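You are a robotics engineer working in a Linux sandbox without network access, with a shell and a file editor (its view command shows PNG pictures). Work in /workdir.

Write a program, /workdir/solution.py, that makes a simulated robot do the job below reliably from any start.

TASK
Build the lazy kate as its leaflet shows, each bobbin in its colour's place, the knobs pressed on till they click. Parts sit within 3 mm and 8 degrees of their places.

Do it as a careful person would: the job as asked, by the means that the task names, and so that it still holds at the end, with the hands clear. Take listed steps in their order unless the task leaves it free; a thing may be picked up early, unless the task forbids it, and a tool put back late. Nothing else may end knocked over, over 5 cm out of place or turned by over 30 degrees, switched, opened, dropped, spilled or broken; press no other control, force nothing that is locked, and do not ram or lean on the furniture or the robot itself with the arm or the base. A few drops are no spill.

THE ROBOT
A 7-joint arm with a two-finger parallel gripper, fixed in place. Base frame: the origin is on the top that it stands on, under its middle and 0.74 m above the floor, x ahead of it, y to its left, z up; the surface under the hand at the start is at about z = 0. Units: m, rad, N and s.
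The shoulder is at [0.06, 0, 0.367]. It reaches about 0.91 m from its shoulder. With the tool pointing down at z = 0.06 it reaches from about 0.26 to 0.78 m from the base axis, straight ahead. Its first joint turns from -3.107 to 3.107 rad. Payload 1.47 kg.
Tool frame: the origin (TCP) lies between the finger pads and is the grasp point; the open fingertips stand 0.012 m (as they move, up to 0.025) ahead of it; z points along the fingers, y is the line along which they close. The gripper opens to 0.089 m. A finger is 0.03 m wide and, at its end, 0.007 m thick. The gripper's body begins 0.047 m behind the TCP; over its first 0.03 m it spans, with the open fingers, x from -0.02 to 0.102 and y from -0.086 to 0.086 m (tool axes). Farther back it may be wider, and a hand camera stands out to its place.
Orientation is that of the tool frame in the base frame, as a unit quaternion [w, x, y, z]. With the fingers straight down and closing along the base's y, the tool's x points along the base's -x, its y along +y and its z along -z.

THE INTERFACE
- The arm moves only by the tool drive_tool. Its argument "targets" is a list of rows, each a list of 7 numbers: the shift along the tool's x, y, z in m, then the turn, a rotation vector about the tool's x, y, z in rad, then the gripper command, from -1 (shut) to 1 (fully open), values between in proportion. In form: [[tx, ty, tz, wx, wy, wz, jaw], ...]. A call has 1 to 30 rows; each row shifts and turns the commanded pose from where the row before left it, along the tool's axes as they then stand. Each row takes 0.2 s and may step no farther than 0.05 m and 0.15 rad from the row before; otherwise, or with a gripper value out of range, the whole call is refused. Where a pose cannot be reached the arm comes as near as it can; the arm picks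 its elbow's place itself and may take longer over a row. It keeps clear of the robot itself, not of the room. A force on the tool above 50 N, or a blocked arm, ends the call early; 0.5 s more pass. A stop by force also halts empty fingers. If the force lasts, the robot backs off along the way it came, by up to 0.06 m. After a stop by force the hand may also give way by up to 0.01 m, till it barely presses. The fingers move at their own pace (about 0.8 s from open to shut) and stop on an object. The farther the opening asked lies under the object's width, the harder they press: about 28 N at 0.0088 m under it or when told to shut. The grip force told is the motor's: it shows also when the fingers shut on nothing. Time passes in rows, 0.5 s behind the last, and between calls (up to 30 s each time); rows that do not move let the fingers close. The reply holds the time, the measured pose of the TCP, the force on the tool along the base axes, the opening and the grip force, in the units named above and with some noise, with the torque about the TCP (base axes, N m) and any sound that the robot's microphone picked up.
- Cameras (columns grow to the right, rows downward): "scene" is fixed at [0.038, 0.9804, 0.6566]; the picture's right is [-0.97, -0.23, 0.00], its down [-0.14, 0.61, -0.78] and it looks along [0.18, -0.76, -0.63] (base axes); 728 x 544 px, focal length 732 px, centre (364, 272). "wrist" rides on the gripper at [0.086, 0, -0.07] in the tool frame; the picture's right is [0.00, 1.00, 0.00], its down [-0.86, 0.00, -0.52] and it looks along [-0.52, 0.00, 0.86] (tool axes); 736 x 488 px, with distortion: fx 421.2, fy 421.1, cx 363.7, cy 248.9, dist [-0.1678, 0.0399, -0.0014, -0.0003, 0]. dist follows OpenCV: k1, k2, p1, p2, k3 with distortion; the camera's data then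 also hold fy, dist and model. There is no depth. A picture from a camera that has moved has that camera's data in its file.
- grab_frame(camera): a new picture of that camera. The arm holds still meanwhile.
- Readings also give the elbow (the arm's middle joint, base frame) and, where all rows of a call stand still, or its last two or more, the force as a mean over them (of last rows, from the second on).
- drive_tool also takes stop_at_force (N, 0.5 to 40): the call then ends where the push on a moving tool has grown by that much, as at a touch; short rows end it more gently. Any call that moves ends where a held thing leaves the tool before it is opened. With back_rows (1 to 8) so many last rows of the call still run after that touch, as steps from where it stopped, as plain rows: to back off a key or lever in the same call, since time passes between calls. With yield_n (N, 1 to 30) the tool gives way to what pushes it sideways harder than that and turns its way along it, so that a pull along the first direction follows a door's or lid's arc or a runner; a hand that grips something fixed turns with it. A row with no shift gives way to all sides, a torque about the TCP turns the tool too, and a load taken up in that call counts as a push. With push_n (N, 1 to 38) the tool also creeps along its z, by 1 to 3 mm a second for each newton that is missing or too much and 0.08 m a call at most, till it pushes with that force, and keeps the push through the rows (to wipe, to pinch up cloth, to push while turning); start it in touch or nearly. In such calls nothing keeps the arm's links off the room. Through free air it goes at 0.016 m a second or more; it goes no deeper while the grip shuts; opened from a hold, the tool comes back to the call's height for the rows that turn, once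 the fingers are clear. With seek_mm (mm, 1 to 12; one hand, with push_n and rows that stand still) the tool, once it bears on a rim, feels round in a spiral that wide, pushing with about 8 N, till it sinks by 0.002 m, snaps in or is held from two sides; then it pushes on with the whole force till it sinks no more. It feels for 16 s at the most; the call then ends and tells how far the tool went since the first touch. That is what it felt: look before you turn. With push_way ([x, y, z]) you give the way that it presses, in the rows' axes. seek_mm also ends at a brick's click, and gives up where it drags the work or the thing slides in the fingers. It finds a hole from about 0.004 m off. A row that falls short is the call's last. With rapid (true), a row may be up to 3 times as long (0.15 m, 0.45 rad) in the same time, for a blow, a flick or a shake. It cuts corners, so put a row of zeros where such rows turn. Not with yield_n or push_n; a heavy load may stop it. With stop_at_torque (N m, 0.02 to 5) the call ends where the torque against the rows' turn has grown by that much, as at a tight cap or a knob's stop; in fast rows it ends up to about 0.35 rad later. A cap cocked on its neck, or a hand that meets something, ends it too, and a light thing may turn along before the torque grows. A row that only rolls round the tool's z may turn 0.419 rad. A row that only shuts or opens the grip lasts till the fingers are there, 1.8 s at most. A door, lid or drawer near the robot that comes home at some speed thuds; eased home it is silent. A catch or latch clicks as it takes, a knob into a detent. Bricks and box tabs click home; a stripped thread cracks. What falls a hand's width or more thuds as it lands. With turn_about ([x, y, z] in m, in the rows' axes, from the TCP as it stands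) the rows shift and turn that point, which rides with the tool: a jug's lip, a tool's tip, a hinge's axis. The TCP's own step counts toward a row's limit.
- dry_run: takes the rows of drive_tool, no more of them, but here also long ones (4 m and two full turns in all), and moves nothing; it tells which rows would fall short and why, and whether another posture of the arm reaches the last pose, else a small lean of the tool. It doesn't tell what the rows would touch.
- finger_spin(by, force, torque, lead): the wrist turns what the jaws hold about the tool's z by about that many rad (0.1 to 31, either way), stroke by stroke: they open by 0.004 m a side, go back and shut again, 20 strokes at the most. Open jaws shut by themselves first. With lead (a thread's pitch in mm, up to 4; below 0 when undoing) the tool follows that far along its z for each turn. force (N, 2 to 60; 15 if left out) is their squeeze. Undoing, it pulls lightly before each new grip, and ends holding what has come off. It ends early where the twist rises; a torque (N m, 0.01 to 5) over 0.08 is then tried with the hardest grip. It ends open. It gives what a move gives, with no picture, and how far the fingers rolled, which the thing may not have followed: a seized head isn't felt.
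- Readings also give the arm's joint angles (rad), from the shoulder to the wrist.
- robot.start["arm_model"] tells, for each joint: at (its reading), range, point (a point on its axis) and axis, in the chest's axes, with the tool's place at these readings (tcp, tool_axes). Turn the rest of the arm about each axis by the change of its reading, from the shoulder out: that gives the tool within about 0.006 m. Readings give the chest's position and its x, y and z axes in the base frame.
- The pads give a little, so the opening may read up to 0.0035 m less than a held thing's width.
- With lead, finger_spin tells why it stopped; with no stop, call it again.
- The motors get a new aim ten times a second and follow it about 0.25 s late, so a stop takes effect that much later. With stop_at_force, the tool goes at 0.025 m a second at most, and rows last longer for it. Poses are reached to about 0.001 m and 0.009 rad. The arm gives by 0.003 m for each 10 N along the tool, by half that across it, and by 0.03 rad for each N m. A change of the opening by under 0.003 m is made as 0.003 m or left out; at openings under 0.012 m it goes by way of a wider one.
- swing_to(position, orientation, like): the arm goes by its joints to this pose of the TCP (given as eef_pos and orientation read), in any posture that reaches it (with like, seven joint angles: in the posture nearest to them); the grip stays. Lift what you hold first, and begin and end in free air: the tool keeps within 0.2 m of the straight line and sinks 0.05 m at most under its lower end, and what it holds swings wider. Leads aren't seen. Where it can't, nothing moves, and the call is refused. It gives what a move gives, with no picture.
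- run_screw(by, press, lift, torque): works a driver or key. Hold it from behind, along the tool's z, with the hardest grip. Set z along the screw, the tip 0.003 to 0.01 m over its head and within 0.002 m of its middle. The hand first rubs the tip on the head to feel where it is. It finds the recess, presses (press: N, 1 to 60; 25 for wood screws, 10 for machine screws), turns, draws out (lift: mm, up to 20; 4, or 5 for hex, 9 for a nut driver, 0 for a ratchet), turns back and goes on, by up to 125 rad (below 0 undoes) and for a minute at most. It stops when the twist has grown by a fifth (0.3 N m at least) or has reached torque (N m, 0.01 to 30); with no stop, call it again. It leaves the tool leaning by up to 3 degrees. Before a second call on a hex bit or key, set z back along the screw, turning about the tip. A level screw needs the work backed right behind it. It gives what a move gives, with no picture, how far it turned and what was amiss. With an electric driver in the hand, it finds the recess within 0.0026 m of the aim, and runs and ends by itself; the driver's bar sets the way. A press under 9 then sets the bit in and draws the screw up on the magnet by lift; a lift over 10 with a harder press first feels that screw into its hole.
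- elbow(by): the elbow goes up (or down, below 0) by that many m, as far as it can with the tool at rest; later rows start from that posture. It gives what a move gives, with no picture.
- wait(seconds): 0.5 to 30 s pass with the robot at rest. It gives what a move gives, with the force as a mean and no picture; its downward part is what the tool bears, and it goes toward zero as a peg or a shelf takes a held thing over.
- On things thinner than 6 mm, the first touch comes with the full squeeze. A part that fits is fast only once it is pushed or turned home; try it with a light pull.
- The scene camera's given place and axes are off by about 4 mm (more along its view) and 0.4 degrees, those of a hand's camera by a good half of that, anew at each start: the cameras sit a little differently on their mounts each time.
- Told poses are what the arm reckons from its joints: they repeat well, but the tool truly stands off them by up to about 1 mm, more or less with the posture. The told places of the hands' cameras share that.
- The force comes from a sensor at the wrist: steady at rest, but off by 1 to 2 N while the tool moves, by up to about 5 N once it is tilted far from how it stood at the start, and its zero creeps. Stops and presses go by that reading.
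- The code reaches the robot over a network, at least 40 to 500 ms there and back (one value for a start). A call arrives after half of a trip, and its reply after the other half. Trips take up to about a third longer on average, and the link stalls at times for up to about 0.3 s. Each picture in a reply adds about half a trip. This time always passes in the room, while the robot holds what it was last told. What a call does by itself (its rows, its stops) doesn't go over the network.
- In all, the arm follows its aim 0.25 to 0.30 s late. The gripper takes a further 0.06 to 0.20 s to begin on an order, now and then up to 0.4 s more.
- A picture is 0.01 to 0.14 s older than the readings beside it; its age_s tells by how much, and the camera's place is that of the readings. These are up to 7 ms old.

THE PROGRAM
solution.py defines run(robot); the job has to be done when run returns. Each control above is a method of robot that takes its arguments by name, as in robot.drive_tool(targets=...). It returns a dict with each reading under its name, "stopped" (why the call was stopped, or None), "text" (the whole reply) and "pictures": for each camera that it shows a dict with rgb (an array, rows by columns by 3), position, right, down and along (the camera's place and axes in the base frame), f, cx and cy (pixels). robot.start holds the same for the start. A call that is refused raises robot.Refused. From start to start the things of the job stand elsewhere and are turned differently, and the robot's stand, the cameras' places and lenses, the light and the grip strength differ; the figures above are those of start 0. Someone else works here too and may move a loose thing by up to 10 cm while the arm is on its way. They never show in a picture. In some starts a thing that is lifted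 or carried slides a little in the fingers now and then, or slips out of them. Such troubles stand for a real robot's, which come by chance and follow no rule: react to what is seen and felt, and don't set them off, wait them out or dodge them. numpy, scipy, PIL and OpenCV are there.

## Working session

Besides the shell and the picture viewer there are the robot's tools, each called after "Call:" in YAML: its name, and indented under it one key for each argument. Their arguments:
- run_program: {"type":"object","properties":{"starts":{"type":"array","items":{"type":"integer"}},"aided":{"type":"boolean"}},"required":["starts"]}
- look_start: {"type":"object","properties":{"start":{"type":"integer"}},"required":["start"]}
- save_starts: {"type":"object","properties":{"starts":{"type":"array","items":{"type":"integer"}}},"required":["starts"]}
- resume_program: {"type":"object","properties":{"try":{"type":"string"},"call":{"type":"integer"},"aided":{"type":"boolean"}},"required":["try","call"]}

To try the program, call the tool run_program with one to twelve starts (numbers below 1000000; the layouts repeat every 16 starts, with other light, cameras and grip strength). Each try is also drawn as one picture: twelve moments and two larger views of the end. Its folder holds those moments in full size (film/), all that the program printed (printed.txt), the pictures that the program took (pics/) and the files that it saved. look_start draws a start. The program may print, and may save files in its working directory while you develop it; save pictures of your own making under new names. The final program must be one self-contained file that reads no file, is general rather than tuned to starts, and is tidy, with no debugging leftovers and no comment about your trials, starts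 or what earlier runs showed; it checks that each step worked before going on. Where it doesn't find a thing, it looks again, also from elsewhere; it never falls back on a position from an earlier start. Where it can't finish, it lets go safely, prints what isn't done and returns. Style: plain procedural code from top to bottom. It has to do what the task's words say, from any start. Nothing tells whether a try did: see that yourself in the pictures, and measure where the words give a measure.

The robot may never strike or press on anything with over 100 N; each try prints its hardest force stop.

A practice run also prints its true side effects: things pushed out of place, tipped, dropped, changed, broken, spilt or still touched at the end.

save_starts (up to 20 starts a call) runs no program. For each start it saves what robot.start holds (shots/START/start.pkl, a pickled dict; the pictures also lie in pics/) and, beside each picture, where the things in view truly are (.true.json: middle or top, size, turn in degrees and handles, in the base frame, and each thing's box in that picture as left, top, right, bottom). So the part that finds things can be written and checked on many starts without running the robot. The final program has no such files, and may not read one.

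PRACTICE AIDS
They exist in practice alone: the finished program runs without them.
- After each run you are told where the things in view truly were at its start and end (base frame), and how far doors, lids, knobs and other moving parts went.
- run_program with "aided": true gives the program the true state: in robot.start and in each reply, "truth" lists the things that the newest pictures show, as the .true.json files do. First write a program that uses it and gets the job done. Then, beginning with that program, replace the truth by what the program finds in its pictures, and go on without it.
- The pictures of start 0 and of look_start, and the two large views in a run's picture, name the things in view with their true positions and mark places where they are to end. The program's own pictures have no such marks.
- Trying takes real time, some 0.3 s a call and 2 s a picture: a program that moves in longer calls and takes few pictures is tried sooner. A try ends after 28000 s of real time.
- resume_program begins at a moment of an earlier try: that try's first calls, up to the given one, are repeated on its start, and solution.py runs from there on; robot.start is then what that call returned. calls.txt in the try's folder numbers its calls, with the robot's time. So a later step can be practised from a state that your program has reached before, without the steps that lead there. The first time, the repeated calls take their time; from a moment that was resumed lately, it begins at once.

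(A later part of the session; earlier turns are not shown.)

Call:
run_program:
  starts: [64,65,66,67]
  aided: true

```text
start 64: the program ran to its end; ended at 1669 s after 699 calls; force stops 0; side effects: none; picture: runs/021_start64/film.png
truly, at the start (base frame, m): kate base middle [0.273, 0.214, 0.017], turned -99.0 degrees; bobbin rod middle [0.383, -0.024, 0.087], turned -90.0 degrees; leather brake disc middle [0.286, -0.032, 0.01], turned 82.0 degrees; plying bobbin middle [0.374, 0.497, 0.056], turned 43.0 degrees; bobbin rod middle [0.383, -0.094, 0.087], turned -90.0 degrees; leather brake disc middle [0.223, -0.093, 0.01], turned -88.0 degrees; plying bobbin middle [0.192, 0.581, 0.056], turned -93.0 degrees; bobbin rod middle [0.383, -0.164, 0.087], turned -90.0 degrees; leather brake disc middle [0.303, -0.166, 0.01], turned -90.0 degrees; plying bobbin middle [0.188, 0.484, 0.056], turned -68.0 degrees; yarn guide middle [0.337, 0.609, 0.068], turned -78.0 degrees; rod knob middle [0.228, -0.029, 0.019], turned -90.0 degrees; rod knob middle [0.224, -0.155, 0.019], turned 70.0 degrees; lazy kate tray middle [0.276, 0.533, 0.015], turned -78.0 degrees
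truly, at the end (base frame, m): kate base middle [0.273, 0.214, 0.017], turned -99.0 degrees; plying bobbin middle [0.305, 0.304, 0.1], turned 35.0 degrees; plying bobbin middle [0.29, 0.21, 0.1], turned 57.0 degrees; plying bobbin middle [0.275, 0.116, 0.1], turned -121.0 degrees; yarn guide middle [0.23, 0.22, 0.072], turned 81.0 degrees; rod knob middle [0.276, 0.117, 0.167], turned -54.0 degrees; rod knob middle [0.305, 0.305, 0.167], turned 166.0 degrees; rod knob middle [0.291, 0.211, 0.167], turned 95.0 degrees; lazy kate leaflet middle [0.554, 0.222, 0.133], turned -91.0 degrees
Trouble: a rod slipped out of the fingers.
Trouble: a disc slipped out of the fingers.
Trouble: a bobbin slipped out of the fingers.
Trouble: a knob slipped out of the fingers.
Trouble: a guide slipped out of the fingers.
The lazy kate is built.

start 65: the program ran to its end; ended at 840 s after 327 calls; force stops 2, the hardest at 87 N; side effects: none; picture: runs/021_start65/film.png
truly, at the start (base frame, m): kate base middle [0.278, 0.098, 0.017], turned -90.0 degrees; bobbin rod middle [0.364, -0.139, 0.087], turned -89.0 degrees; leather brake disc middle [0.284, -0.139, 0.01], turned -89.0 degrees; bobbin rod middle [0.365, -0.209, 0.087], turned -89.0 degrees; leather brake disc middle [0.285, -0.211, 0.01], turned -89.0 degrees; plying bobbin middle [0.284, 0.519, 0.056], turned 165.0 degrees; bobbin rod middle [0.367, -0.279, 0.087], turned -89.0 degrees; leather brake disc middle [0.31, -0.277, 0.01], turned 63.0 degrees; plying bobbin middle [0.175, 0.379, 0.056], turned 93.0 degrees; yarn guide middle [0.352, 0.505, 0.068], turned -93.0 degrees; rod knob middle [0.209, -0.148, 0.019], turned -89.0 degrees; rod knob middle [0.223, -0.201, 0.019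], turned -14.0 degrees; rod knob middle [0.2, -0.264, 0.019], turned -165.0 degrees; lazy kate leaflet middle [0.542, 0.073, 0.133], turned -93.0 degrees; lazy kate tray middle [0.285, -0.211, 0.016], turned -89.0 degrees
truly, at the end (base frame, m): kate base middle [0.278, 0.098, 0.017], turned -90.0 degrees; bobbin rod middle [0.108, 0.034, 0.007], turned 17.0 degrees; leather brake disc middle [0.284, -0.139, 0.01], turned -89.0 degrees; plying bobbin middle [0.354, 0.386, 0.056], turned -112.0 degrees; bobbin rod middle [0.297, 0.099, 0.089], turned -44.0 degrees; leather brake disc middle [0.285, -0.211, 0.01], turned -89.0 degrees; plying bobbin middle [0.284, 0.519, 0.056], turned 165.0 degrees; bobbin rod middle [0.295, 0.193, 0.089], turned 0.0 degrees; leather brake disc middle [0.31, -0.277, 0.01], turned 63.0 degrees; plying bobbin middle [0.175, 0.379, 0.056], turned 93.0 degrees; yarn guide middle [0.352, 0.505, 0.068], turned -93.0 degrees; rod knob middle [0.209, -0.148, 0.019], turned -89.0 degrees; rod knob middle [0.223, -0.201, 0.019], turned -14.0 degrees; rod knob middle [0.199, -0.264, 0.019], turned -165.0 degrees; lazy kate tray middle [0.285, -0.211, 0.016], turned -89.0 degrees; lazy kate leaflet middle [0.542, 0.073, 0.133], turned -93.0 degrees
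Trouble: a rod slipped out of the fingers.
Trouble: the arm did not get to where it was sent.
Trouble: a rod slipped out of the fingers.
Trouble: the fingers cannot get at a rod.
Trouble: the fingers cannot get at a rod.
Trouble: the fingers cannot get at a rod.
Trouble: the fingers cannot get at a rod.
Not done: right rod, left disc, middle disc, right disc, left bobbin, middle bobbin, right bobbin, left knob, middle knob, right knob, guide.

start 66: the program ran to its end; ended at 1787 s after 811 calls; force stops 0; side effects: none; picture: runs/021_start66/film.png
truly, at the start (base frame, m): kate base middle [0.291, -0.076, 0.017], turned -131.0 degrees; bobbin rod middle [0.193, -0.337, 0.087], turned -134.0 degrees; leather brake disc middle [0.137, -0.28, 0.01], turned -134.0 degrees; plying bobbin middle [0.557, 0.033, 0.056], turned 168.0 degrees; bobbin rod middle [0.144, -0.387, 0.087], turned -134.0 degrees; leather brake disc middle [0.087, -0.332, 0.01], turned -134.0 degrees; plying bobbin middle [0.546, 0.183, 0.056], turned -135.0 degrees; bobbin rod middle [0.095, -0.438, 0.087], turned -134.0 degrees; leather brake disc middle [0.036, -0.383, 0.01], turned -134.0 degrees; plying bobbin middle [0.501, 0.125, 0.056], turned -135.0 degrees; yarn guide middle [0.636, 0.103, 0.068], turned -135.0 degrees; rod knob middle [0.078, -0.233, 0.019], turned -134.0 degrees; rod knob middle [0.033, -0.28, 0.019], turned -134.0 degrees; rod knob middle [0.019, -0.323, 0.019], turned -42.0 degrees; lazy kate leaflet middle [0.509, -0.271, 0.133], turned -137.0 degrees
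truly, at the end (base frame, m): kate base middle [0.291, -0.076, 0.017], turned -131.0 degrees; plying bobbin middle [0.367, -0.016, 0.1], turned 171.0 degrees; plying bobbin middle [0.305, -0.087, 0.1], turned -179.0 degrees; plying bobbin middle [0.243, -0.159, 0.1], turned 64.0 degrees; yarn guide middle [0.259, -0.048, 0.072], turned 49.0 degrees; rod knob middle [0.305, -0.088, 0.167], turned -55.0 degrees; rod knob middle [0.243, -0.16, 0.167], turned 147.0 degrees; rod knob middle [0.368, -0.016, 0.167], turned 64.0 degrees; lazy kate leaflet middle [0.509, -0.272, 0.133], turned -137.0 degrees; lazy kate tray middle [0.539, 0.112, 0.015], turned -135.0 degrees
Trouble: a rod slipped out of the fingers.
Trouble: a disc slipped out of the fingers.
Trouble: a bobbin slipped out of the fingers.
Trouble: a knob slipped out of the fingers.
Trouble: a guide slipped out of the fingers.
The lazy kate is built.

start 67: the program ran to its end; ended at 8883 s after 2321 calls; force stops 0; side effects: none; picture: runs/021_start67/film.png
truly, at the start (base frame, m): kate base middle [0.277, 0.2, 0.017], turned -91.0 degrees; bobbin rod middle [0.376, -0.06, 0.087], turned -103.0 degrees; leather brake disc middle [0.299, -0.04, 0.01], turned -103.0 degrees; plying bobbin middle [0.36, 0.453, 0.056], turned -75.0 degrees; bobbin rod middle [0.36, -0.128, 0.087], turned -103.0 degrees; leather brake disc middle [0.181, -0.145, 0.01], turned -180.0 degrees; plying bobbin middle [0.259, 0.602, 0.056], turned 49.0 degrees; bobbin rod middle [0.343, -0.196, 0.087], turned -103.0 degrees; leather brake disc middle [0.258, -0.157, 0.01], turned -134.0 degrees; plying bobbin middle [0.259, 0.483, 0.056], turned -31.0 degrees; yarn guide middle [0.365, 0.586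, 0.068], turned -88.0 degrees; rod knob middle [0.235, -0.067, 0.019], turned 103.0 degrees; rod knob middle [0.189, -0.221, 0.013], turned 100.0 degrees; rod knob middle [0.182, -0.088, 0.019], turned 100.0 degrees; lazy kate tray middle [0.292, 0.522, 0.015], turned -88.0 degrees; lazy kate leaflet middle [0.547, 0.21, 0.133], turned -90.0 degrees
truly, at the end (base frame, m): kate base middle [0.277, 0.2, 0.017], turned -91.0 degrees; plying bobbin middle [0.297, 0.293, 0.1], turned -73.0 degrees; plying bobbin middle [0.295, 0.199, 0.1], turned 18.0 degrees; bobbin rod middle [0.293, 0.104, 0.089], turned -147.0 degrees; plying bobbin middle [0.293, 0.104, 0.1], turned -73.0 degrees; yarn guide middle [0.365, 0.586, 0.068], turned -88.0 degrees; rod knob middle [0.353, 0.14, 0.012], turned -91.0 degrees; rod knob middle [0.297, 0.294, 0.167], turned -95.0 degrees; rod knob middle [0.295, 0.199, 0.167], turned 171.0 degrees; lazy kate leaflet middle [0.547, 0.21, 0.133], turned -90.0 degrees
Trouble: a rod did not go in.
Trouble: a rod slipped out of the fingers.
Trouble: the fingers missed a rod.
Trouble: a rod is not where it was.
Trouble: the fingers missed a rod.
Trouble: a disc slipped out of the fingers.
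Trouble: a bobbin slipped out of the fingers.
Trouble: a knob slipped out of the fingers.
Trouble: no grip on a knob was found.
Trouble: no grip on a knob was found.
Trouble: no grip on a knob was found.
Trouble: no grip on a knob was found.
Not done: right knob, guide.
```

```bash
cd /workdir; ls; ls runs | tail -20; wc -l src/*.py; cat dev/build.py
```

```text
dev
pics
runs
shots
solution.py
src
start0
016_start34
016_start36
016_start38
017_start42
017_start43
017_start44
017_start45
017_start46
017_start47
017_start48
017_start49
017_start50
017_start51
018_start42
019_start45
020_start0
021_start64
021_start65
021_start66
021_start67
  287 src/a_model.py
  273 src/b_motion.py
  177 src/c_vision.py
  196 src/d_find.py
  137 src/d_stray.py
  142 src/e_plan.py
  215 src/f_handle.py
  186 src/g_job.py
 1613 total
import glob,sys
src=''.join(open(f).read() for f in sorted(glob.glob('/workdir/src/*.py')))
open('/workdir/dev/core.py','w').write(src)
extra=''.join(open(f'/workdir/dev/{n}.py').read() for n in sys.argv[1:])
open('/workdir/solution.py','w').write(src+extra)
```

```bash
cd /workdir; cat src/a_model.py src/b_motion.py
```

```text
"""Build the lazy kate: rods, brake discs, bobbins, knobs and yarn guide, in the leaflet's order.

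Every thing is a dict with a kind and a pose (a 4 x 4 frame in the robot's base frame). A kind is a
list of drums and blocks, which serve both to find the thing by its outline in the hand camera's
pictures and to keep the hand clear of it. Units are m, rad and N.
"""
from contextlib import suppress
from functools import lru_cache
from itertools import combinations, permutations, product
from types import SimpleNamespace

import cv2
import numpy as np
from numpy.linalg import inv, norm
from scipy.optimize import least_squares
from scipy.spatial.transform import Rotation

DEG = np.pi / 180
X, Y, Z = np.eye(3)

arm = SimpleNamespace()      # the robot, its last reading and what it was last told
world = SimpleNamespace()    # what is known about the things on the table


class Trouble(Exception):
    """A step that cannot be done."""


def first(entry):
    return entry[0]


# ---------------------------------------------------------------- frames

def turn(vector):
    return cv2.Rodrigues(np.asarray(vector, float))[0]


def turn_vector(axes):
    return Rotation.from_matrix(axes).as_rotvec()


def frame(origin=(0, 0, 0), axes=np.eye(3)):
    pose = np.eye(4)
    pose[:3, :3], pose[:3, 3] = axes, origin
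    return pose


def standing(x, y, z, yaw=0.0):
    return frame([x, y, z], turn(Z * yaw))


def shifted(pose, shift):
    return frame(pose[:3, 3] + shift, pose[:3, :3])


def swivelled(pose, point, vector):
    return frame(point, turn(vector)) @ shifted(pose, -point)


def carry(pose, points):
    return np.asarray(points, float) @ pose[:3, :3].T + pose[:3, 3]


def yaw_of(pose):
    return np.arctan2(pose[1, 0], pose[0, 0])


def wrapped(angle):
    return (angle + np.pi) % (2 * np.pi) - np.pi


# ---------------------------------------------------------------- shapes

def drum(radius, low, high, x=0.0, y=0.0, edges="top foot sides"):
    return dict(pose=frame([x, y, (low + high) / 2]), half=np.array([radius, radius, (high - low) / 2]),
                round=True, edges=edges)


def block(xs, ys, zs, edges="top foot sides"):
    spans = np.sort([xs, ys, zs], axis=1)
    return dict(pose=frame(spans.mean(1)), half=(spans[:, 1] - spans[:, 0]) / 2, round=False, edges=edges)


def both(half, middle=0.0):
    return middle - half, middle + half


def posed(solids, pose):
    return [dict(solid, pose=pose @ solid["pose"]) for solid in solids]


BASE_TOP = 0.034
HOLES = [(-0.095, 0.018), (0.0, 0.018), (0.095, 0.018)]     # left to right, seen from the socket's side
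SOCKET = (0.0, -0.043)
TRAY_FLOOR, TRAY_RIM = 0.006, 0.016
TRAY_HALF = (0.115, 0.13)
SHEET_HALF, SHEET_LENGTH = 0.21, 0.297
SHEET = frame([0, 0, 0.006], turn(X * 60 * DEG))             # the leaflet's face, from its lower edge

TRAY = [block(both(TRAY_HALF[0]), both(TRAY_HALF[1]), both(0, TRAY_RIM), "top"),
        block(both(0.110), both(0.125), both(0, TRAY_RIM), "top"), block(both(0.110), both(0.125), both(0, TRAY_FLOOR), "")]
TRAY += [block((side * 0.110, side * 0.115), both(0.13), (0, TRAY_RIM), "") for side in (-1, 1)]
TRAY += [block(both(0.115), (side * 0.125, side * 0.13), (0, TRAY_RIM), "") for side in (-1, 1)]

SHAPES = {
    "base": [block(both(0.15), both(0.065), (0, BASE_TOP), "top"),
             block(both(0.0085, SOCKET[0]), both(0.0085, SOCKET[1]), both(0, BASE_TOP), "top")]
            + [drum(0.0044, BASE_TOP, BASE_TOP, x, y, "top") for x, y in HOLES],
    "rod": [drum(0.004, 0, 0.022, edges="foot sides"), drum(0.009, 0.022, 0.03), drum(0.004, 0.03, 0.1415, edges="sides"),
            drum(0.003, 0.1415, 0.153, edges="sides"), drum(0.0022, 0.153, 0.154, edges="top")],
    "disc": [drum(0.022, 0, 0.008), drum(0.0045, 0, 0.008, edges="top foot")],
    "bobbin": [drum(0.029, 0, 0.007), drum(0.029, 0.093, 0.1), drum(0.0245, 0.007, 0.093, edges="top foot"),
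               drum(0.0265, 0.022, 0.078, edges=""), drum(0.0047, 0, 0.1, edges="top foot")],
    "knob": [drum(0.012, 0, 0.0185, edges="foot sides"), drum(0.01, 0.0185, 0.0235, edges="top"),
             drum(0.003, 0, 0, edges="top")],
    "guide": [block(both(0.008), both(0.008), (0, 0.096)),
              dict(drum(0.0105, -0.0001, 0.0001, edges="wire"), pose=frame([0, 0, 0.107], turn(X * np.pi / 2)))],
    "tray": TRAY,
    "rack": [block(both(0.09), both(0.016), (0, 0.026))],
    "holder": [block(both(0.018), both(0.018), (0, 0.024))],
    "leaflet": [dict(block(both(SHEET_HALF), both(SHEET_LENGTH / 2), both(0.001), "top"),
                     pose=SHEET @ frame([0, SHEET_LENGTH / 2, -0.001])),
                block(both(SHEET_HALF), (0, 0.195), (0, 0.004), ""),
                block(both(0.06), (0.1, 0.195), (0, 0.17), "")],
}
LEAFLET_BOBBINS = [(0.0276, 0.082), (0.0545, 0.081), (0.0768, 0.074)]     # on its face, in the finished kate
PARTS = {"bobbin": 3, "disc": 3, "knob": 3, "rod": 3, "guide": 1}
HOLDERS = {"rod": "rack", "guide": "holder"}
SLOTS = {"rack": [frame([x, 0, 0.004]) for x in (-0.07, 0, 0.07)], "holder": [frame([0, 0, 0.004])]}
SHAPES.update({"filled " + holder: SHAPES[holder] + [solid for slot in SLOTS[holder] for solid in posed(SHAPES[kind], slot)]
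               for kind, holder in HOLDERS.items()})
SEAT_HEIGHT = {"rod": 0.012, "disc": 0.042, "bobbin": 0.05, "knob": 0.154, "guide": 0.014}
HEIGHT = {"rod": 0.154, "disc": 0.008, "bobbin": 0.1, "knob": 0.025, "guide": 0.116}
SUPPORTS = {"tray": (TRAY_HALF, TRAY_FLOOR), "base": ((0.15, 0.065), BASE_TOP)}
WIRE = 0.0015         # the radius of the wire that the guide's ring is bent from
WIDTH = {"rod": 0.008, "disc": 0.044, "bobbin": 0.058, "knob": 0.024, "guide": 0.016}

# The robot's own stand, with the margin that it keeps from it: plate, pedestal, the arm's column and the post behind it.
SHOULDER, SHOULDER_HEIGHT, POST = np.array([0.06, 0.0]), 0.367, np.array([-0.1, 0.167])
PLATE = [block((-0.153, 0.138), (-0.133, 0.22), (0.063, 0.105)), drum(0.105, 0, 0.07)]
COLUMNS = [drum(0.068, 0.1, 0.43, *SHOULDER), drum(0.04, 0.1, 1.0, *POST)]

FULL_OPENING = 0.089
CAMERA_PLACE = np.array([0.086, 0.0, -0.07])
CAMERA_LOOK = np.array([-0.518, 0.0, 0.855])
HAND_BODY = [block((-0.022, 0.026), both(0.052), (-0.065, -0.046)), block(both(0.029), both(0.053), (-0.1, -0.065)),
             block(both(0.037), both(0.053), (-0.15, -0.1)), block((-0.058, -0.03), both(0.02), (-0.12, -0.08)),
             drum(0.046, -0.28, -0.15),
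             dict(block(both(0.014), both(0.014), both(0.014)), pose=frame([0.0932, 0, -0.082], turn(Y * -31 * DEG))),
             dict(block(both(0.028), both(0.005), both(0.005)), pose=frame([0.06, 0, -0.105], turn(Y * -31 * DEG)))]


def fingertip(opening):
    """How far the fingertips stand ahead of the TCP: they swing on 55 mm links."""
    return np.sqrt(0.055 ** 2 - (opening / 2 - 0.009) ** 2) - 0.0299


def fingers(opening):
    tip, solids = fingertip(opening), []
    for half_x, inner, outer, back, front in [(0.015, 0, 0.007, 0.039, 0), (0.008, 0, 0.014, 0.045, 0.01),
                                              (0.015, 0.003, 0.02, 0.054, 0.039), (0.01, 0.01, 0.036, 0.07, 0.05),
                                              (0.007, 0.02, 0.055 - 0.15 * opening, 0.105, 0.06)]:
        for side in (-1, 1):
            solids.append(block(both(half_x), (side * (opening / 2 + inner), side * (opening / 2 + outer)),
                                (tip - back, tip - front)))
    return solids


def solids_of(things):
    return [solid for thing in things for solid in posed(SHAPES[thing["kind"]], thing["pose"]) if solid["half"].min() > 0]


def add_thing(kind, pose):
    world.things.append(dict(kind=kind, pose=pose))
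    return world.things[-1]


def all_of(kind):
    return [thing for thing in world.things if thing["kind"] == kind]


def is_missing(kind):
    return len(all_of(kind)) < PARTS[kind]


def forget(thing):
    """Strike out a thing that is not where it was believed to be, keeping the place to search from."""
    world.things = [other for other in world.things if other is not thing]
    world.last_seen[thing["kind"]] = thing.get("dropped", thing["pose"])[:3, 3]


def surroundings(*without):
    """The solids of all that is known to stand on the table, but for the given things."""
    return PLATE + solids_of(thing for thing in world.things if not any(thing is other for other in without))


def ground(points):
    """The height of what a small thing would rest on at these places: the table, a tray or the base."""
    heights = np.zeros(len(points))
    for thing in world.things:
        if thing["kind"] in SUPPORTS:
            half, height = SUPPORTS[thing["kind"]]
            heights[np.all(np.abs(carry(inv(thing["pose"]), points)[:, :2]) < half, axis=1)] = height
    return heights


def skin(solids, spacing=0.007):
    """Points that cover the solids' surfaces."""
    points = []
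    for solid in solids:
        half = solid["half"]
        grid = np.stack(np.meshgrid(*[np.linspace(-1, 1, int(2 * h / spacing) + 2) for h in half]), -1).reshape(-1, 3)
        grid = grid[np.abs(grid).max(1) == 1]
        if solid["round"]:
            grid[:, :2] *= (np.abs(grid[:, :2]).max(1) / np.maximum(norm(grid[:, :2], axis=1), 1e-9))[:, None]
        points.append(carry(solid["pose"], grid * half))
    return np.vstack(points)


def distances(points, solid):
    """Signed distances of points from a solid."""
    local = np.abs((points - solid["pose"][:3, 3]) @ solid["pose"][:3, :3])
    if solid["round"]:
        local[:, 0], local[:, 1] = np.hypot(local[:, 0], local[:, 1]), 0
    beyond = local - solid["half"]
    return norm(np.maximum(beyond, 0), axis=1) + np.minimum(beyond.max(1), 0)


def clearance(points, solids, enough=0.04):
    """The least distance between the points and the solids, up to enough."""
    poses = np.array([solid["pose"] for solid in solids])
    middles = poses[:, :3, 3]
    extents = np.einsum("nij,nj->ni", np.abs(poses[:, :3, :3]), [solid["half"] for solid in solids]) + max(enough, 0)
    least = enough
    for i in np.flatnonzero(np.all((middles + extents > points.min(0)) & (middles - extents < points.max(0)), axis=1)):
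        near = points[np.all(np.abs(points - middles[i]) < extents[i], axis=1)]
        least = distances(near, solids[i]).min(initial=least)
    return least


def hidden(points, eye, solids):
    """Which points the solids hide from the eye."""
    covered = np.zeros(len(points), bool)
    for solid in solids:
        half, back = solid["half"] - 0.0002, inv(solid["pose"])
        if half.min() <= 0:
            continue
        start = carry(back, points)
        way = carry(back, eye) - start + 1e-12
        ends = np.array([(-half - start) / way, (half - start) / way])
        enter, leave = ends.min(0).max(1), ends.max(0).min(1)
        if solid["round"]:
            a, b = (way[:, :2] ** 2).sum(1), (way[:, :2] * start[:, :2]).sum(1)
            root = np.sqrt(np.maximum(b * b - a * ((start[:, :2] ** 2).sum(1) - half[0] ** 2), 0))
            enter, leave = np.maximum(enter, (-b - root) / a), np.minimum(leave, (root - b) / a)
        covered |= (enter < leave) & (leave > 0) & (enter < 1)
    return covered


def edge_points(solid, eye):
    """Points on a solid's edges and contours as seen from the eye, and the edges' directions there."""
    (hx, hy, hz), lines, points, ways = solid["half"], [], [np.zeros((0, 3))], [np.zeros((0, 3))]
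    levels = [z for name, z in (("top", hz), ("foot", -hz)) if name in solid["edges"]]
    if solid["round"]:
        angles = np.linspace(0, 2 * np.pi, int(np.clip(hx * 3000, 12, 48)), endpoint=False)
        outward = np.column_stack([np.cos(angles), np.sin(angles), 0 * angles])
        for z in levels:
            points.append(outward * hx + Z * z)
            ways.append(np.cross(Z, outward))
        x, y, _ = viewpoint = carry(inv(solid["pose"]), eye)
        if solid["edges"] == "wire":
            across = np.cross(np.cross(Z, outward), viewpoint) * np.sign(viewpoint[2])
            points.append(outward * (hx - WIRE) + WIRE * across / norm(across, axis=1)[:, None])
            ways.append(np.cross(Z, outward))
        spread = np.arccos(min(1, hx / max(np.hypot(x, y), 1e-9)))
        corners = [hx * np.array([np.cos(a), np.sin(a), 0]) for a in np.arctan2(y, x) + np.array([-spread, spread])]
    else:
        corners = [np.array([sx * hx, sy * hy, 0]) for sx, sy in ((1, 1), (-1, 1), (-1, -1), (1, -1))]
        lines = [(corners[i - 1] + Z * z, corners[i] + Z * z) for z in levels for i in range(4)]
    if "sides" in solid["edges"]:
        lines += [(corner - Z * hz, corner + Z * hz) for corner in corners]
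    for start, end in lines:
        count = int(np.clip(norm(end - start) / 0.0025, 1, 24))
        points.append(start + (np.arange(count)[:, None] + 1) / (count + 1) * (end - start))
        ways.append(np.tile((end - start) / norm(end - start), (count, 1)))
    return carry(solid["pose"], np.vstack(points)), np.vstack(ways) @ solid["pose"][:3, :3].T


# ---------------------------------------------------------------- the arm

WRIST_BACK, WRIST_ASIDE = 0.247, 0.076       # where the wrist's middle lies, from the TCP and the tool's axis
UPPER_ARM, FOREARM, FOREARM_RADIUS = 0.298, 0.351, 0.085
HIGH = 0.32                                  # a tool this high clears all that stands on the table


def hand_axes(heading, tilt=0.0):
    """Fingers down, the camera looking along the heading; tilt swings the fingers towards the heading."""
    return turn(Z * heading) @ turn(-Y * tilt) @ np.diag([-1.0, 1.0, -1.0])


def azimuth_of(point):
    return np.arctan2(point[1] - SHOULDER[1], point[0] - SHOULDER[0])


def to_polar(pose):
    """Azimuth, radius, height, twist and lean of the tool. At twist 0 the camera is on the far side."""
    azimuth = azimuth_of(pose[:3, 3])
    x, y, z, w = Rotation.from_matrix(hand_axes(azimuth + np.pi).T @ pose[:3, :3]).as_quat()
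    twist = wrapped(2 * np.arctan2(z, w))
    lean = turn_vector((hand_axes(azimuth + np.pi) @ turn(Z * twist)).T @ pose[:3, :3])
    return np.array([azimuth, norm(pose[:2, 3] - SHOULDER), pose[2, 3], twist, lean[0], lean[1]])


def from_polar(polar):
    azimuth, radius, height, twist, lean_x, lean_y = polar
    origin = [*(SHOULDER + radius * np.array([np.cos(azimuth), np.sin(azimuth)])), height]
    return frame(origin, hand_axes(azimuth + np.pi) @ turn(Z * twist) @ turn([lean_x, lean_y, 0]))


def arm_line(pose):
    """Where the wrist's middle and the elbow are with the tool in this pose and the elbow up."""
    shoulder = np.r_[SHOULDER, SHOULDER_HEIGHT]
    wrist = carry(pose, -Z * WRIST_BACK) - shoulder
    aside = wrist - pose[:3, 2] * (wrist @ pose[:3, 2])
    wrist -= WRIST_ASIDE * aside / norm(aside)
    span, outward = norm(wrist), wrist * [1, 1, 0] / norm(wrist[:2])
    bend = np.arccos(np.clip((UPPER_ARM ** 2 + span ** 2 - FOREARM ** 2) / (2 * UPPER_ARM * span), -1, 1))
    slope = np.arccos(wrist[2] / span) - bend
    return shoulder + wrist, shoulder + UPPER_ARM * (outward * np.sin(slope) + Z * np.cos(slope))


def reach_for(pose):
    """With the tool in this pose: how far the wrist is from the shoulder, and the elbow from the post."""
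    wrist, elbow = arm_line(pose)
    return norm(wrist - [*SHOULDER, SHOULDER_HEIGHT]), norm(elbow[:2] - POST)


def is_forearm_free(pose, solids):
    return clearance(np.linspace(*arm_line(pose), 12), solids, FOREARM_RADIUS) >= FOREARM_RADIUS


def strain(pose):
    """How near the arm is to being folded, stretched, wound up or at the post in this pose; infinite beyond that."""
    (span, room), twist = reach_for(pose), to_polar(pose)[3]
    if not 0.134 < span < 0.635 or abs(twist) > 155 * DEG:
        return np.inf
    sideways = pose[:3, 2] @ turn(Z * azimuth_of(pose[:3, 3])) @ Y
    return norm([max(0.16 - span, span - 0.6, 0) / 0.016, max(0.14 - room, 0) / 0.025, twist / 1.8,
                 sideways / (3 * span - 0.2)]) ** 2


def tool_at(joints):
    """The tool's pose at these joint angles."""
    pose = arm.model["tool"]
    for axis, point, change in reversed(list(zip(arm.model["axis"], arm.model["point"], joints - arm.model["at"]))):
        axes = turn(axis * change)
        pose = frame(point - axes @ point, axes) @ pose
    return pose


def posture_for(pose):
    """The joint angles for a pose, with upper arm and forearm rolled as little as may be; None if there are none."""
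    def misfit(joints):
        error = inv(pose) @ tool_at(joints)
        return np.r_[error[:3, 3], 0.3 * turn_vector(error[:3, :3]), 0.002 * joints[[2, 4]]]

    azimuth, _, _, twist, _, _ = to_polar(pose)
    low, high = arm.model["range"].T
    found = least_squares(misfit, np.clip([azimuth, -0.2, 0, 2.3, 0, 1, twist], low, high), bounds=(low, high), max_nfev=40)
    return found.x if norm(found.fun[:6]) < 0.001 else None


def note(reading):
    """Take over what a call has told."""
    w, x, y, z = reading["orientation"]
    arm.pose = frame(reading["eef_pos"], Rotation.from_quat([x, y, z, w]).as_matrix())
    arm.force = np.array(reading.get("mean force", reading["force"]), float)
    arm.opening, arm.joints = reading["gripper_width"], np.array(reading["joint angles"])
    arm.reading = reading
    arm.clicked |= any(word in str(reading.get("heard")) for word in ("snap", "click"))


def rows_along(path, pace):
    """Rows of drive_tool that lead from the commanded pose through the poses, pace being the longest step."""
    rows, poses, start = [], [], arm.aim
    for goal in path:
        shift, spin = goal[:3, 3] - start[:3, 3], turn_vector(start[:3, :3].T @ goal[:3, :3])
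        count = int(max(norm(shift) / pace, norm(spin) / 0.12) + 0.999) or 1
        for _ in range(count):
            rows.append([*map(float, start[:3, :3].T @ shift / count), *map(float, spin / count), arm.jaw])
            start = frame(start[:3, 3] + shift / count, start[:3, :3] @ turn(spin / count))
            poses.append(start)
    return rows, poses


def drive(path, pace=0.04, rest=0, touch=None, **options):
    """Move through the poses and stand still for rest rows. Tells whether it got there without a touch of that force."""
    options = dict(options, stop_at_force=touch) if touch else options
    rows, poses = rows_along(list(path) + list(path[-1:]) * rest, pace)
    for done in range(0, len(rows), 30):
        start = arm.aim
        note(arm.robot.drive_tool(targets=rows[done:done + 30], **options))
        arm.aim = poses[done:done + 30][-1]
        stopped, lagging = arm.reading["stopped"], norm(arm.pose[:3, 3] - arm.aim[:3, 3]) > 0.003
        short = lagging and "out of reach" in arm.reading["text"]
        if stopped or short:
            way = arm.aim[:3, 3] - start[:3, 3]
            way /= max(norm(way), 1e-9)
            arm.aim = shifted(start, way * (way @ (arm.pose[:3, 3] - start[:3, 3])))
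        take_up_slack(0.003 if stopped else 0.0015)
        check_grip()
        if short or (stopped and not touch):
            world.barred.append(path[-1])
            raise Trouble("the arm did not get to where it was sent")
        if touch and (stopped or lagging):
            return False
    return True


def check_grip():
    """Notice when the part has left the fingers."""
    if arm.held and (arm.opening < WIDTH[arm.held["kind"]] * 0.75 - 0.003 or "left the tool" in arm.reading["text"]):
        part, arm.held = arm.held, None
        part["dropped"] = arm.pose @ arm.hold
        raise Trouble(f"a {part['kind']} slipped out of the fingers")


def take_up_slack(slack):
    """Where the tool rests far from the pose that is believed to be commanded, believe the tool."""
    if norm(arm.pose[:3, 3] - arm.aim[:3, 3]) > slack:
        arm.aim = frame(arm.pose[:3, 3], arm.aim[:3, :3])
    if norm(turn_vector(arm.pose[:3, :3].T @ arm.aim[:3, :3])) > 0.015:
        arm.aim = frame(arm.aim[:3, 3], arm.pose[:3, :3])


def order_jaws(opening):
    """Let the fingers go to this opening with the next move."""
    arm.jaw = float(np.clip(2 * opening / FULL_OPENING - 1, -1, 1))


def set_jaws(opening):
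    order_jaws(opening)
    drive([arm.aim], rest=2)


def settle(goal, point=np.zeros(3)):
    """Go straight to a nearby pose, and make up for what a point that rides with the tool then stands off."""
    drive([goal], 0.01, rest=1)
    error = carry(goal, point) - carry(arm.pose, point)
    log("  settle", error * 1000, (goal - arm.pose)[:3, 3] * 1000)
    if 0.0003 < norm(error[:2]) and norm(error) < 0.004:
        drive([shifted(arm.aim, error)], rest=1)
        log("  settled", (carry(goal, point) - carry(arm.pose, point)) * 1000)


@lru_cache(maxsize=32)
def hand_skin(opening):
    return np.vstack([skin(fingers(opening)), skin(HAND_BODY, 0.009)])


@lru_cache(maxsize=32)
def pads_skin(width, gap):
    """Points on the fingertips while they close over the gap."""
    return np.vstack([skin(fingers(opening)[:2], 0.004) for opening in (width, width + gap)])


def load_skin(opening):
    """Points on the hand and on what it holds, in the tool's frame."""
    load = [skin(posed(SHAPES[arm.held["kind"]], arm.hold))] if arm.held else []
    return np.vstack([hand_skin(opening)] + load)


def is_free(pose, points, solids, margin):
    there = carry(pose, points)
    return there[:, 2].min() > TRAY_FLOOR + margin and clearance(there, solids, margin) >= margin and is_forearm_free(pose, solids)


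def route(goal, points, solids):
    """Stations of the lowest arch round the robot's column on which the hand's points pass clear of the solids."""
    start, end = to_polar(arm.aim), to_polar(goal)
    way = np.abs(end - start)
    count = int(max(np.hypot(way[0] * max(start[1], end[1]), way[1]) / 0.025, way[3:].max() / 0.11)) + 1
    stations = start + np.linspace(0, 1, count + 1)[:, None] * (end - start)
    for last_pass in (False, False, True):
        for station in stations:
            while station[2] < 0.45 and not is_free(from_polar(station), points, solids, 0.022):
                station[2] += 0.01
        heights = stations[:, 2].copy()
        for i, j in combinations(range(count + 1), 2):
            stations[i:j + 1, 2] = np.maximum(stations[i:j + 1, 2], np.linspace(heights[i], heights[j], j - i + 1))
        for station in stations[1:-1] if not last_pass else ():
            while np.less(reach_for(from_polar(station)), (0.155, 0.12)).any() and station[1] < 0.5:
                station[1] += 0.005
            while reach_for(from_polar(station))[0] > 0.62 and station[1] > 0.3:
                station[1] -= 0.005
    return [from_polar(station) for station in stations]


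def is_swing_free(joints, points, solids):
    """Whether the hand stays high, or else clear and near the straight line, while all joints go to these angles."""
    steps = int(np.abs(joints - arm.joints).max() / 0.05) + 3
    poses = [tool_at(angles) for angles in np.linspace(arm.joints, joints, steps)]
    places = np.array([pose[:3, 3] for pose in poses])
    lower_end = places[[0, -1], 2].min()
    return lower_end > HIGH + 0.1 or (norm(places - np.linspace(places[0], places[-1], steps), axis=1).max() < 0.15
                                      and places[:, 2].min() > lower_end - 0.035
                                      and all(is_free(pose, points, solids, 0.012) for pose in poses[1:-1]))


def swing(goal, points, solids):
    """Go by the joints to a pose in free air, if the way is free and the robot will. Tells whether it went."""
    joints = posture_for(goal)
    if joints is None or not is_swing_free(joints, points, solids):
        return False
    x, y, z, w = Rotation.from_matrix(goal[:3, :3]).as_quat().tolist()
    try:
        note(arm.robot.swing_to(position=goal[:3, 3].tolist(), orientation=[w, x, y, z], like=joints.tolist()))
    except arm.robot.Refused:
        log("refused", joints, arm.joints)
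        return False
    if np.abs(arm.joints - joints).max() > 0.35:
        log("other posture", joints, arm.joints)
    arm.aim = goal
    take_up_slack(0.0015)
    check_grip()
    if arm.reading["stopped"]:
        raise Trouble("the arm was stopped on its way")
    return True


def travel(goal):
    """Go to a pose in free air. Long legs are swung by the joints, which keeps the elbow up."""
    opening = arm.opening if arm.held else (arm.jaw + 1) / 2 * FULL_OPENING
    points, solids = load_skin(max(arm.opening, opening)), surroundings(arm.held)
    stations, last = route(goal, points, solids), posture_for(goal)
    if stations[0][2, 3] > arm.aim[2, 3] + 0.005 or abs(opening - arm.opening) > 0.01:
        drive(stations[:1], rest=1)
    stations = stations[1:]
    while stations and last is not None and np.abs(last - arm.joints)[:6].max() > 0.45:
        count = len(stations)
        while count and not swing(stations[count - 1], points, solids):
            count = count * 2 // 3
        if not count:
            drive(stations[:3])
        stations = stations[count or 3:]
    if stations or norm(arm.aim - goal) > 0.001:
        drive(stations + [goal], rest=1)


def rise_clear():
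    """Bring the hand high above the table. Where the arm cannot go straight up, it edges towards its middle reach."""
    for _ in range(6):
        azimuth, radius = to_polar(arm.aim)[:2]
        with suppress(Trouble):
            drive([shifted(arm.aim, Z * np.clip(HIGH - arm.aim[2, 3], 0, 0.05))], 0.01)
            return travel(from_polar([azimuth, 0.4, 0.38, 0, 0, 0]))
        with suppress(Trouble):
            drive([shifted(arm.aim, turn(Z * azimuth) @ X * np.clip(0.4 - radius, -0.012, 0.012))], 0.004)
    raise Trouble("the hand could not be brought clear")
```

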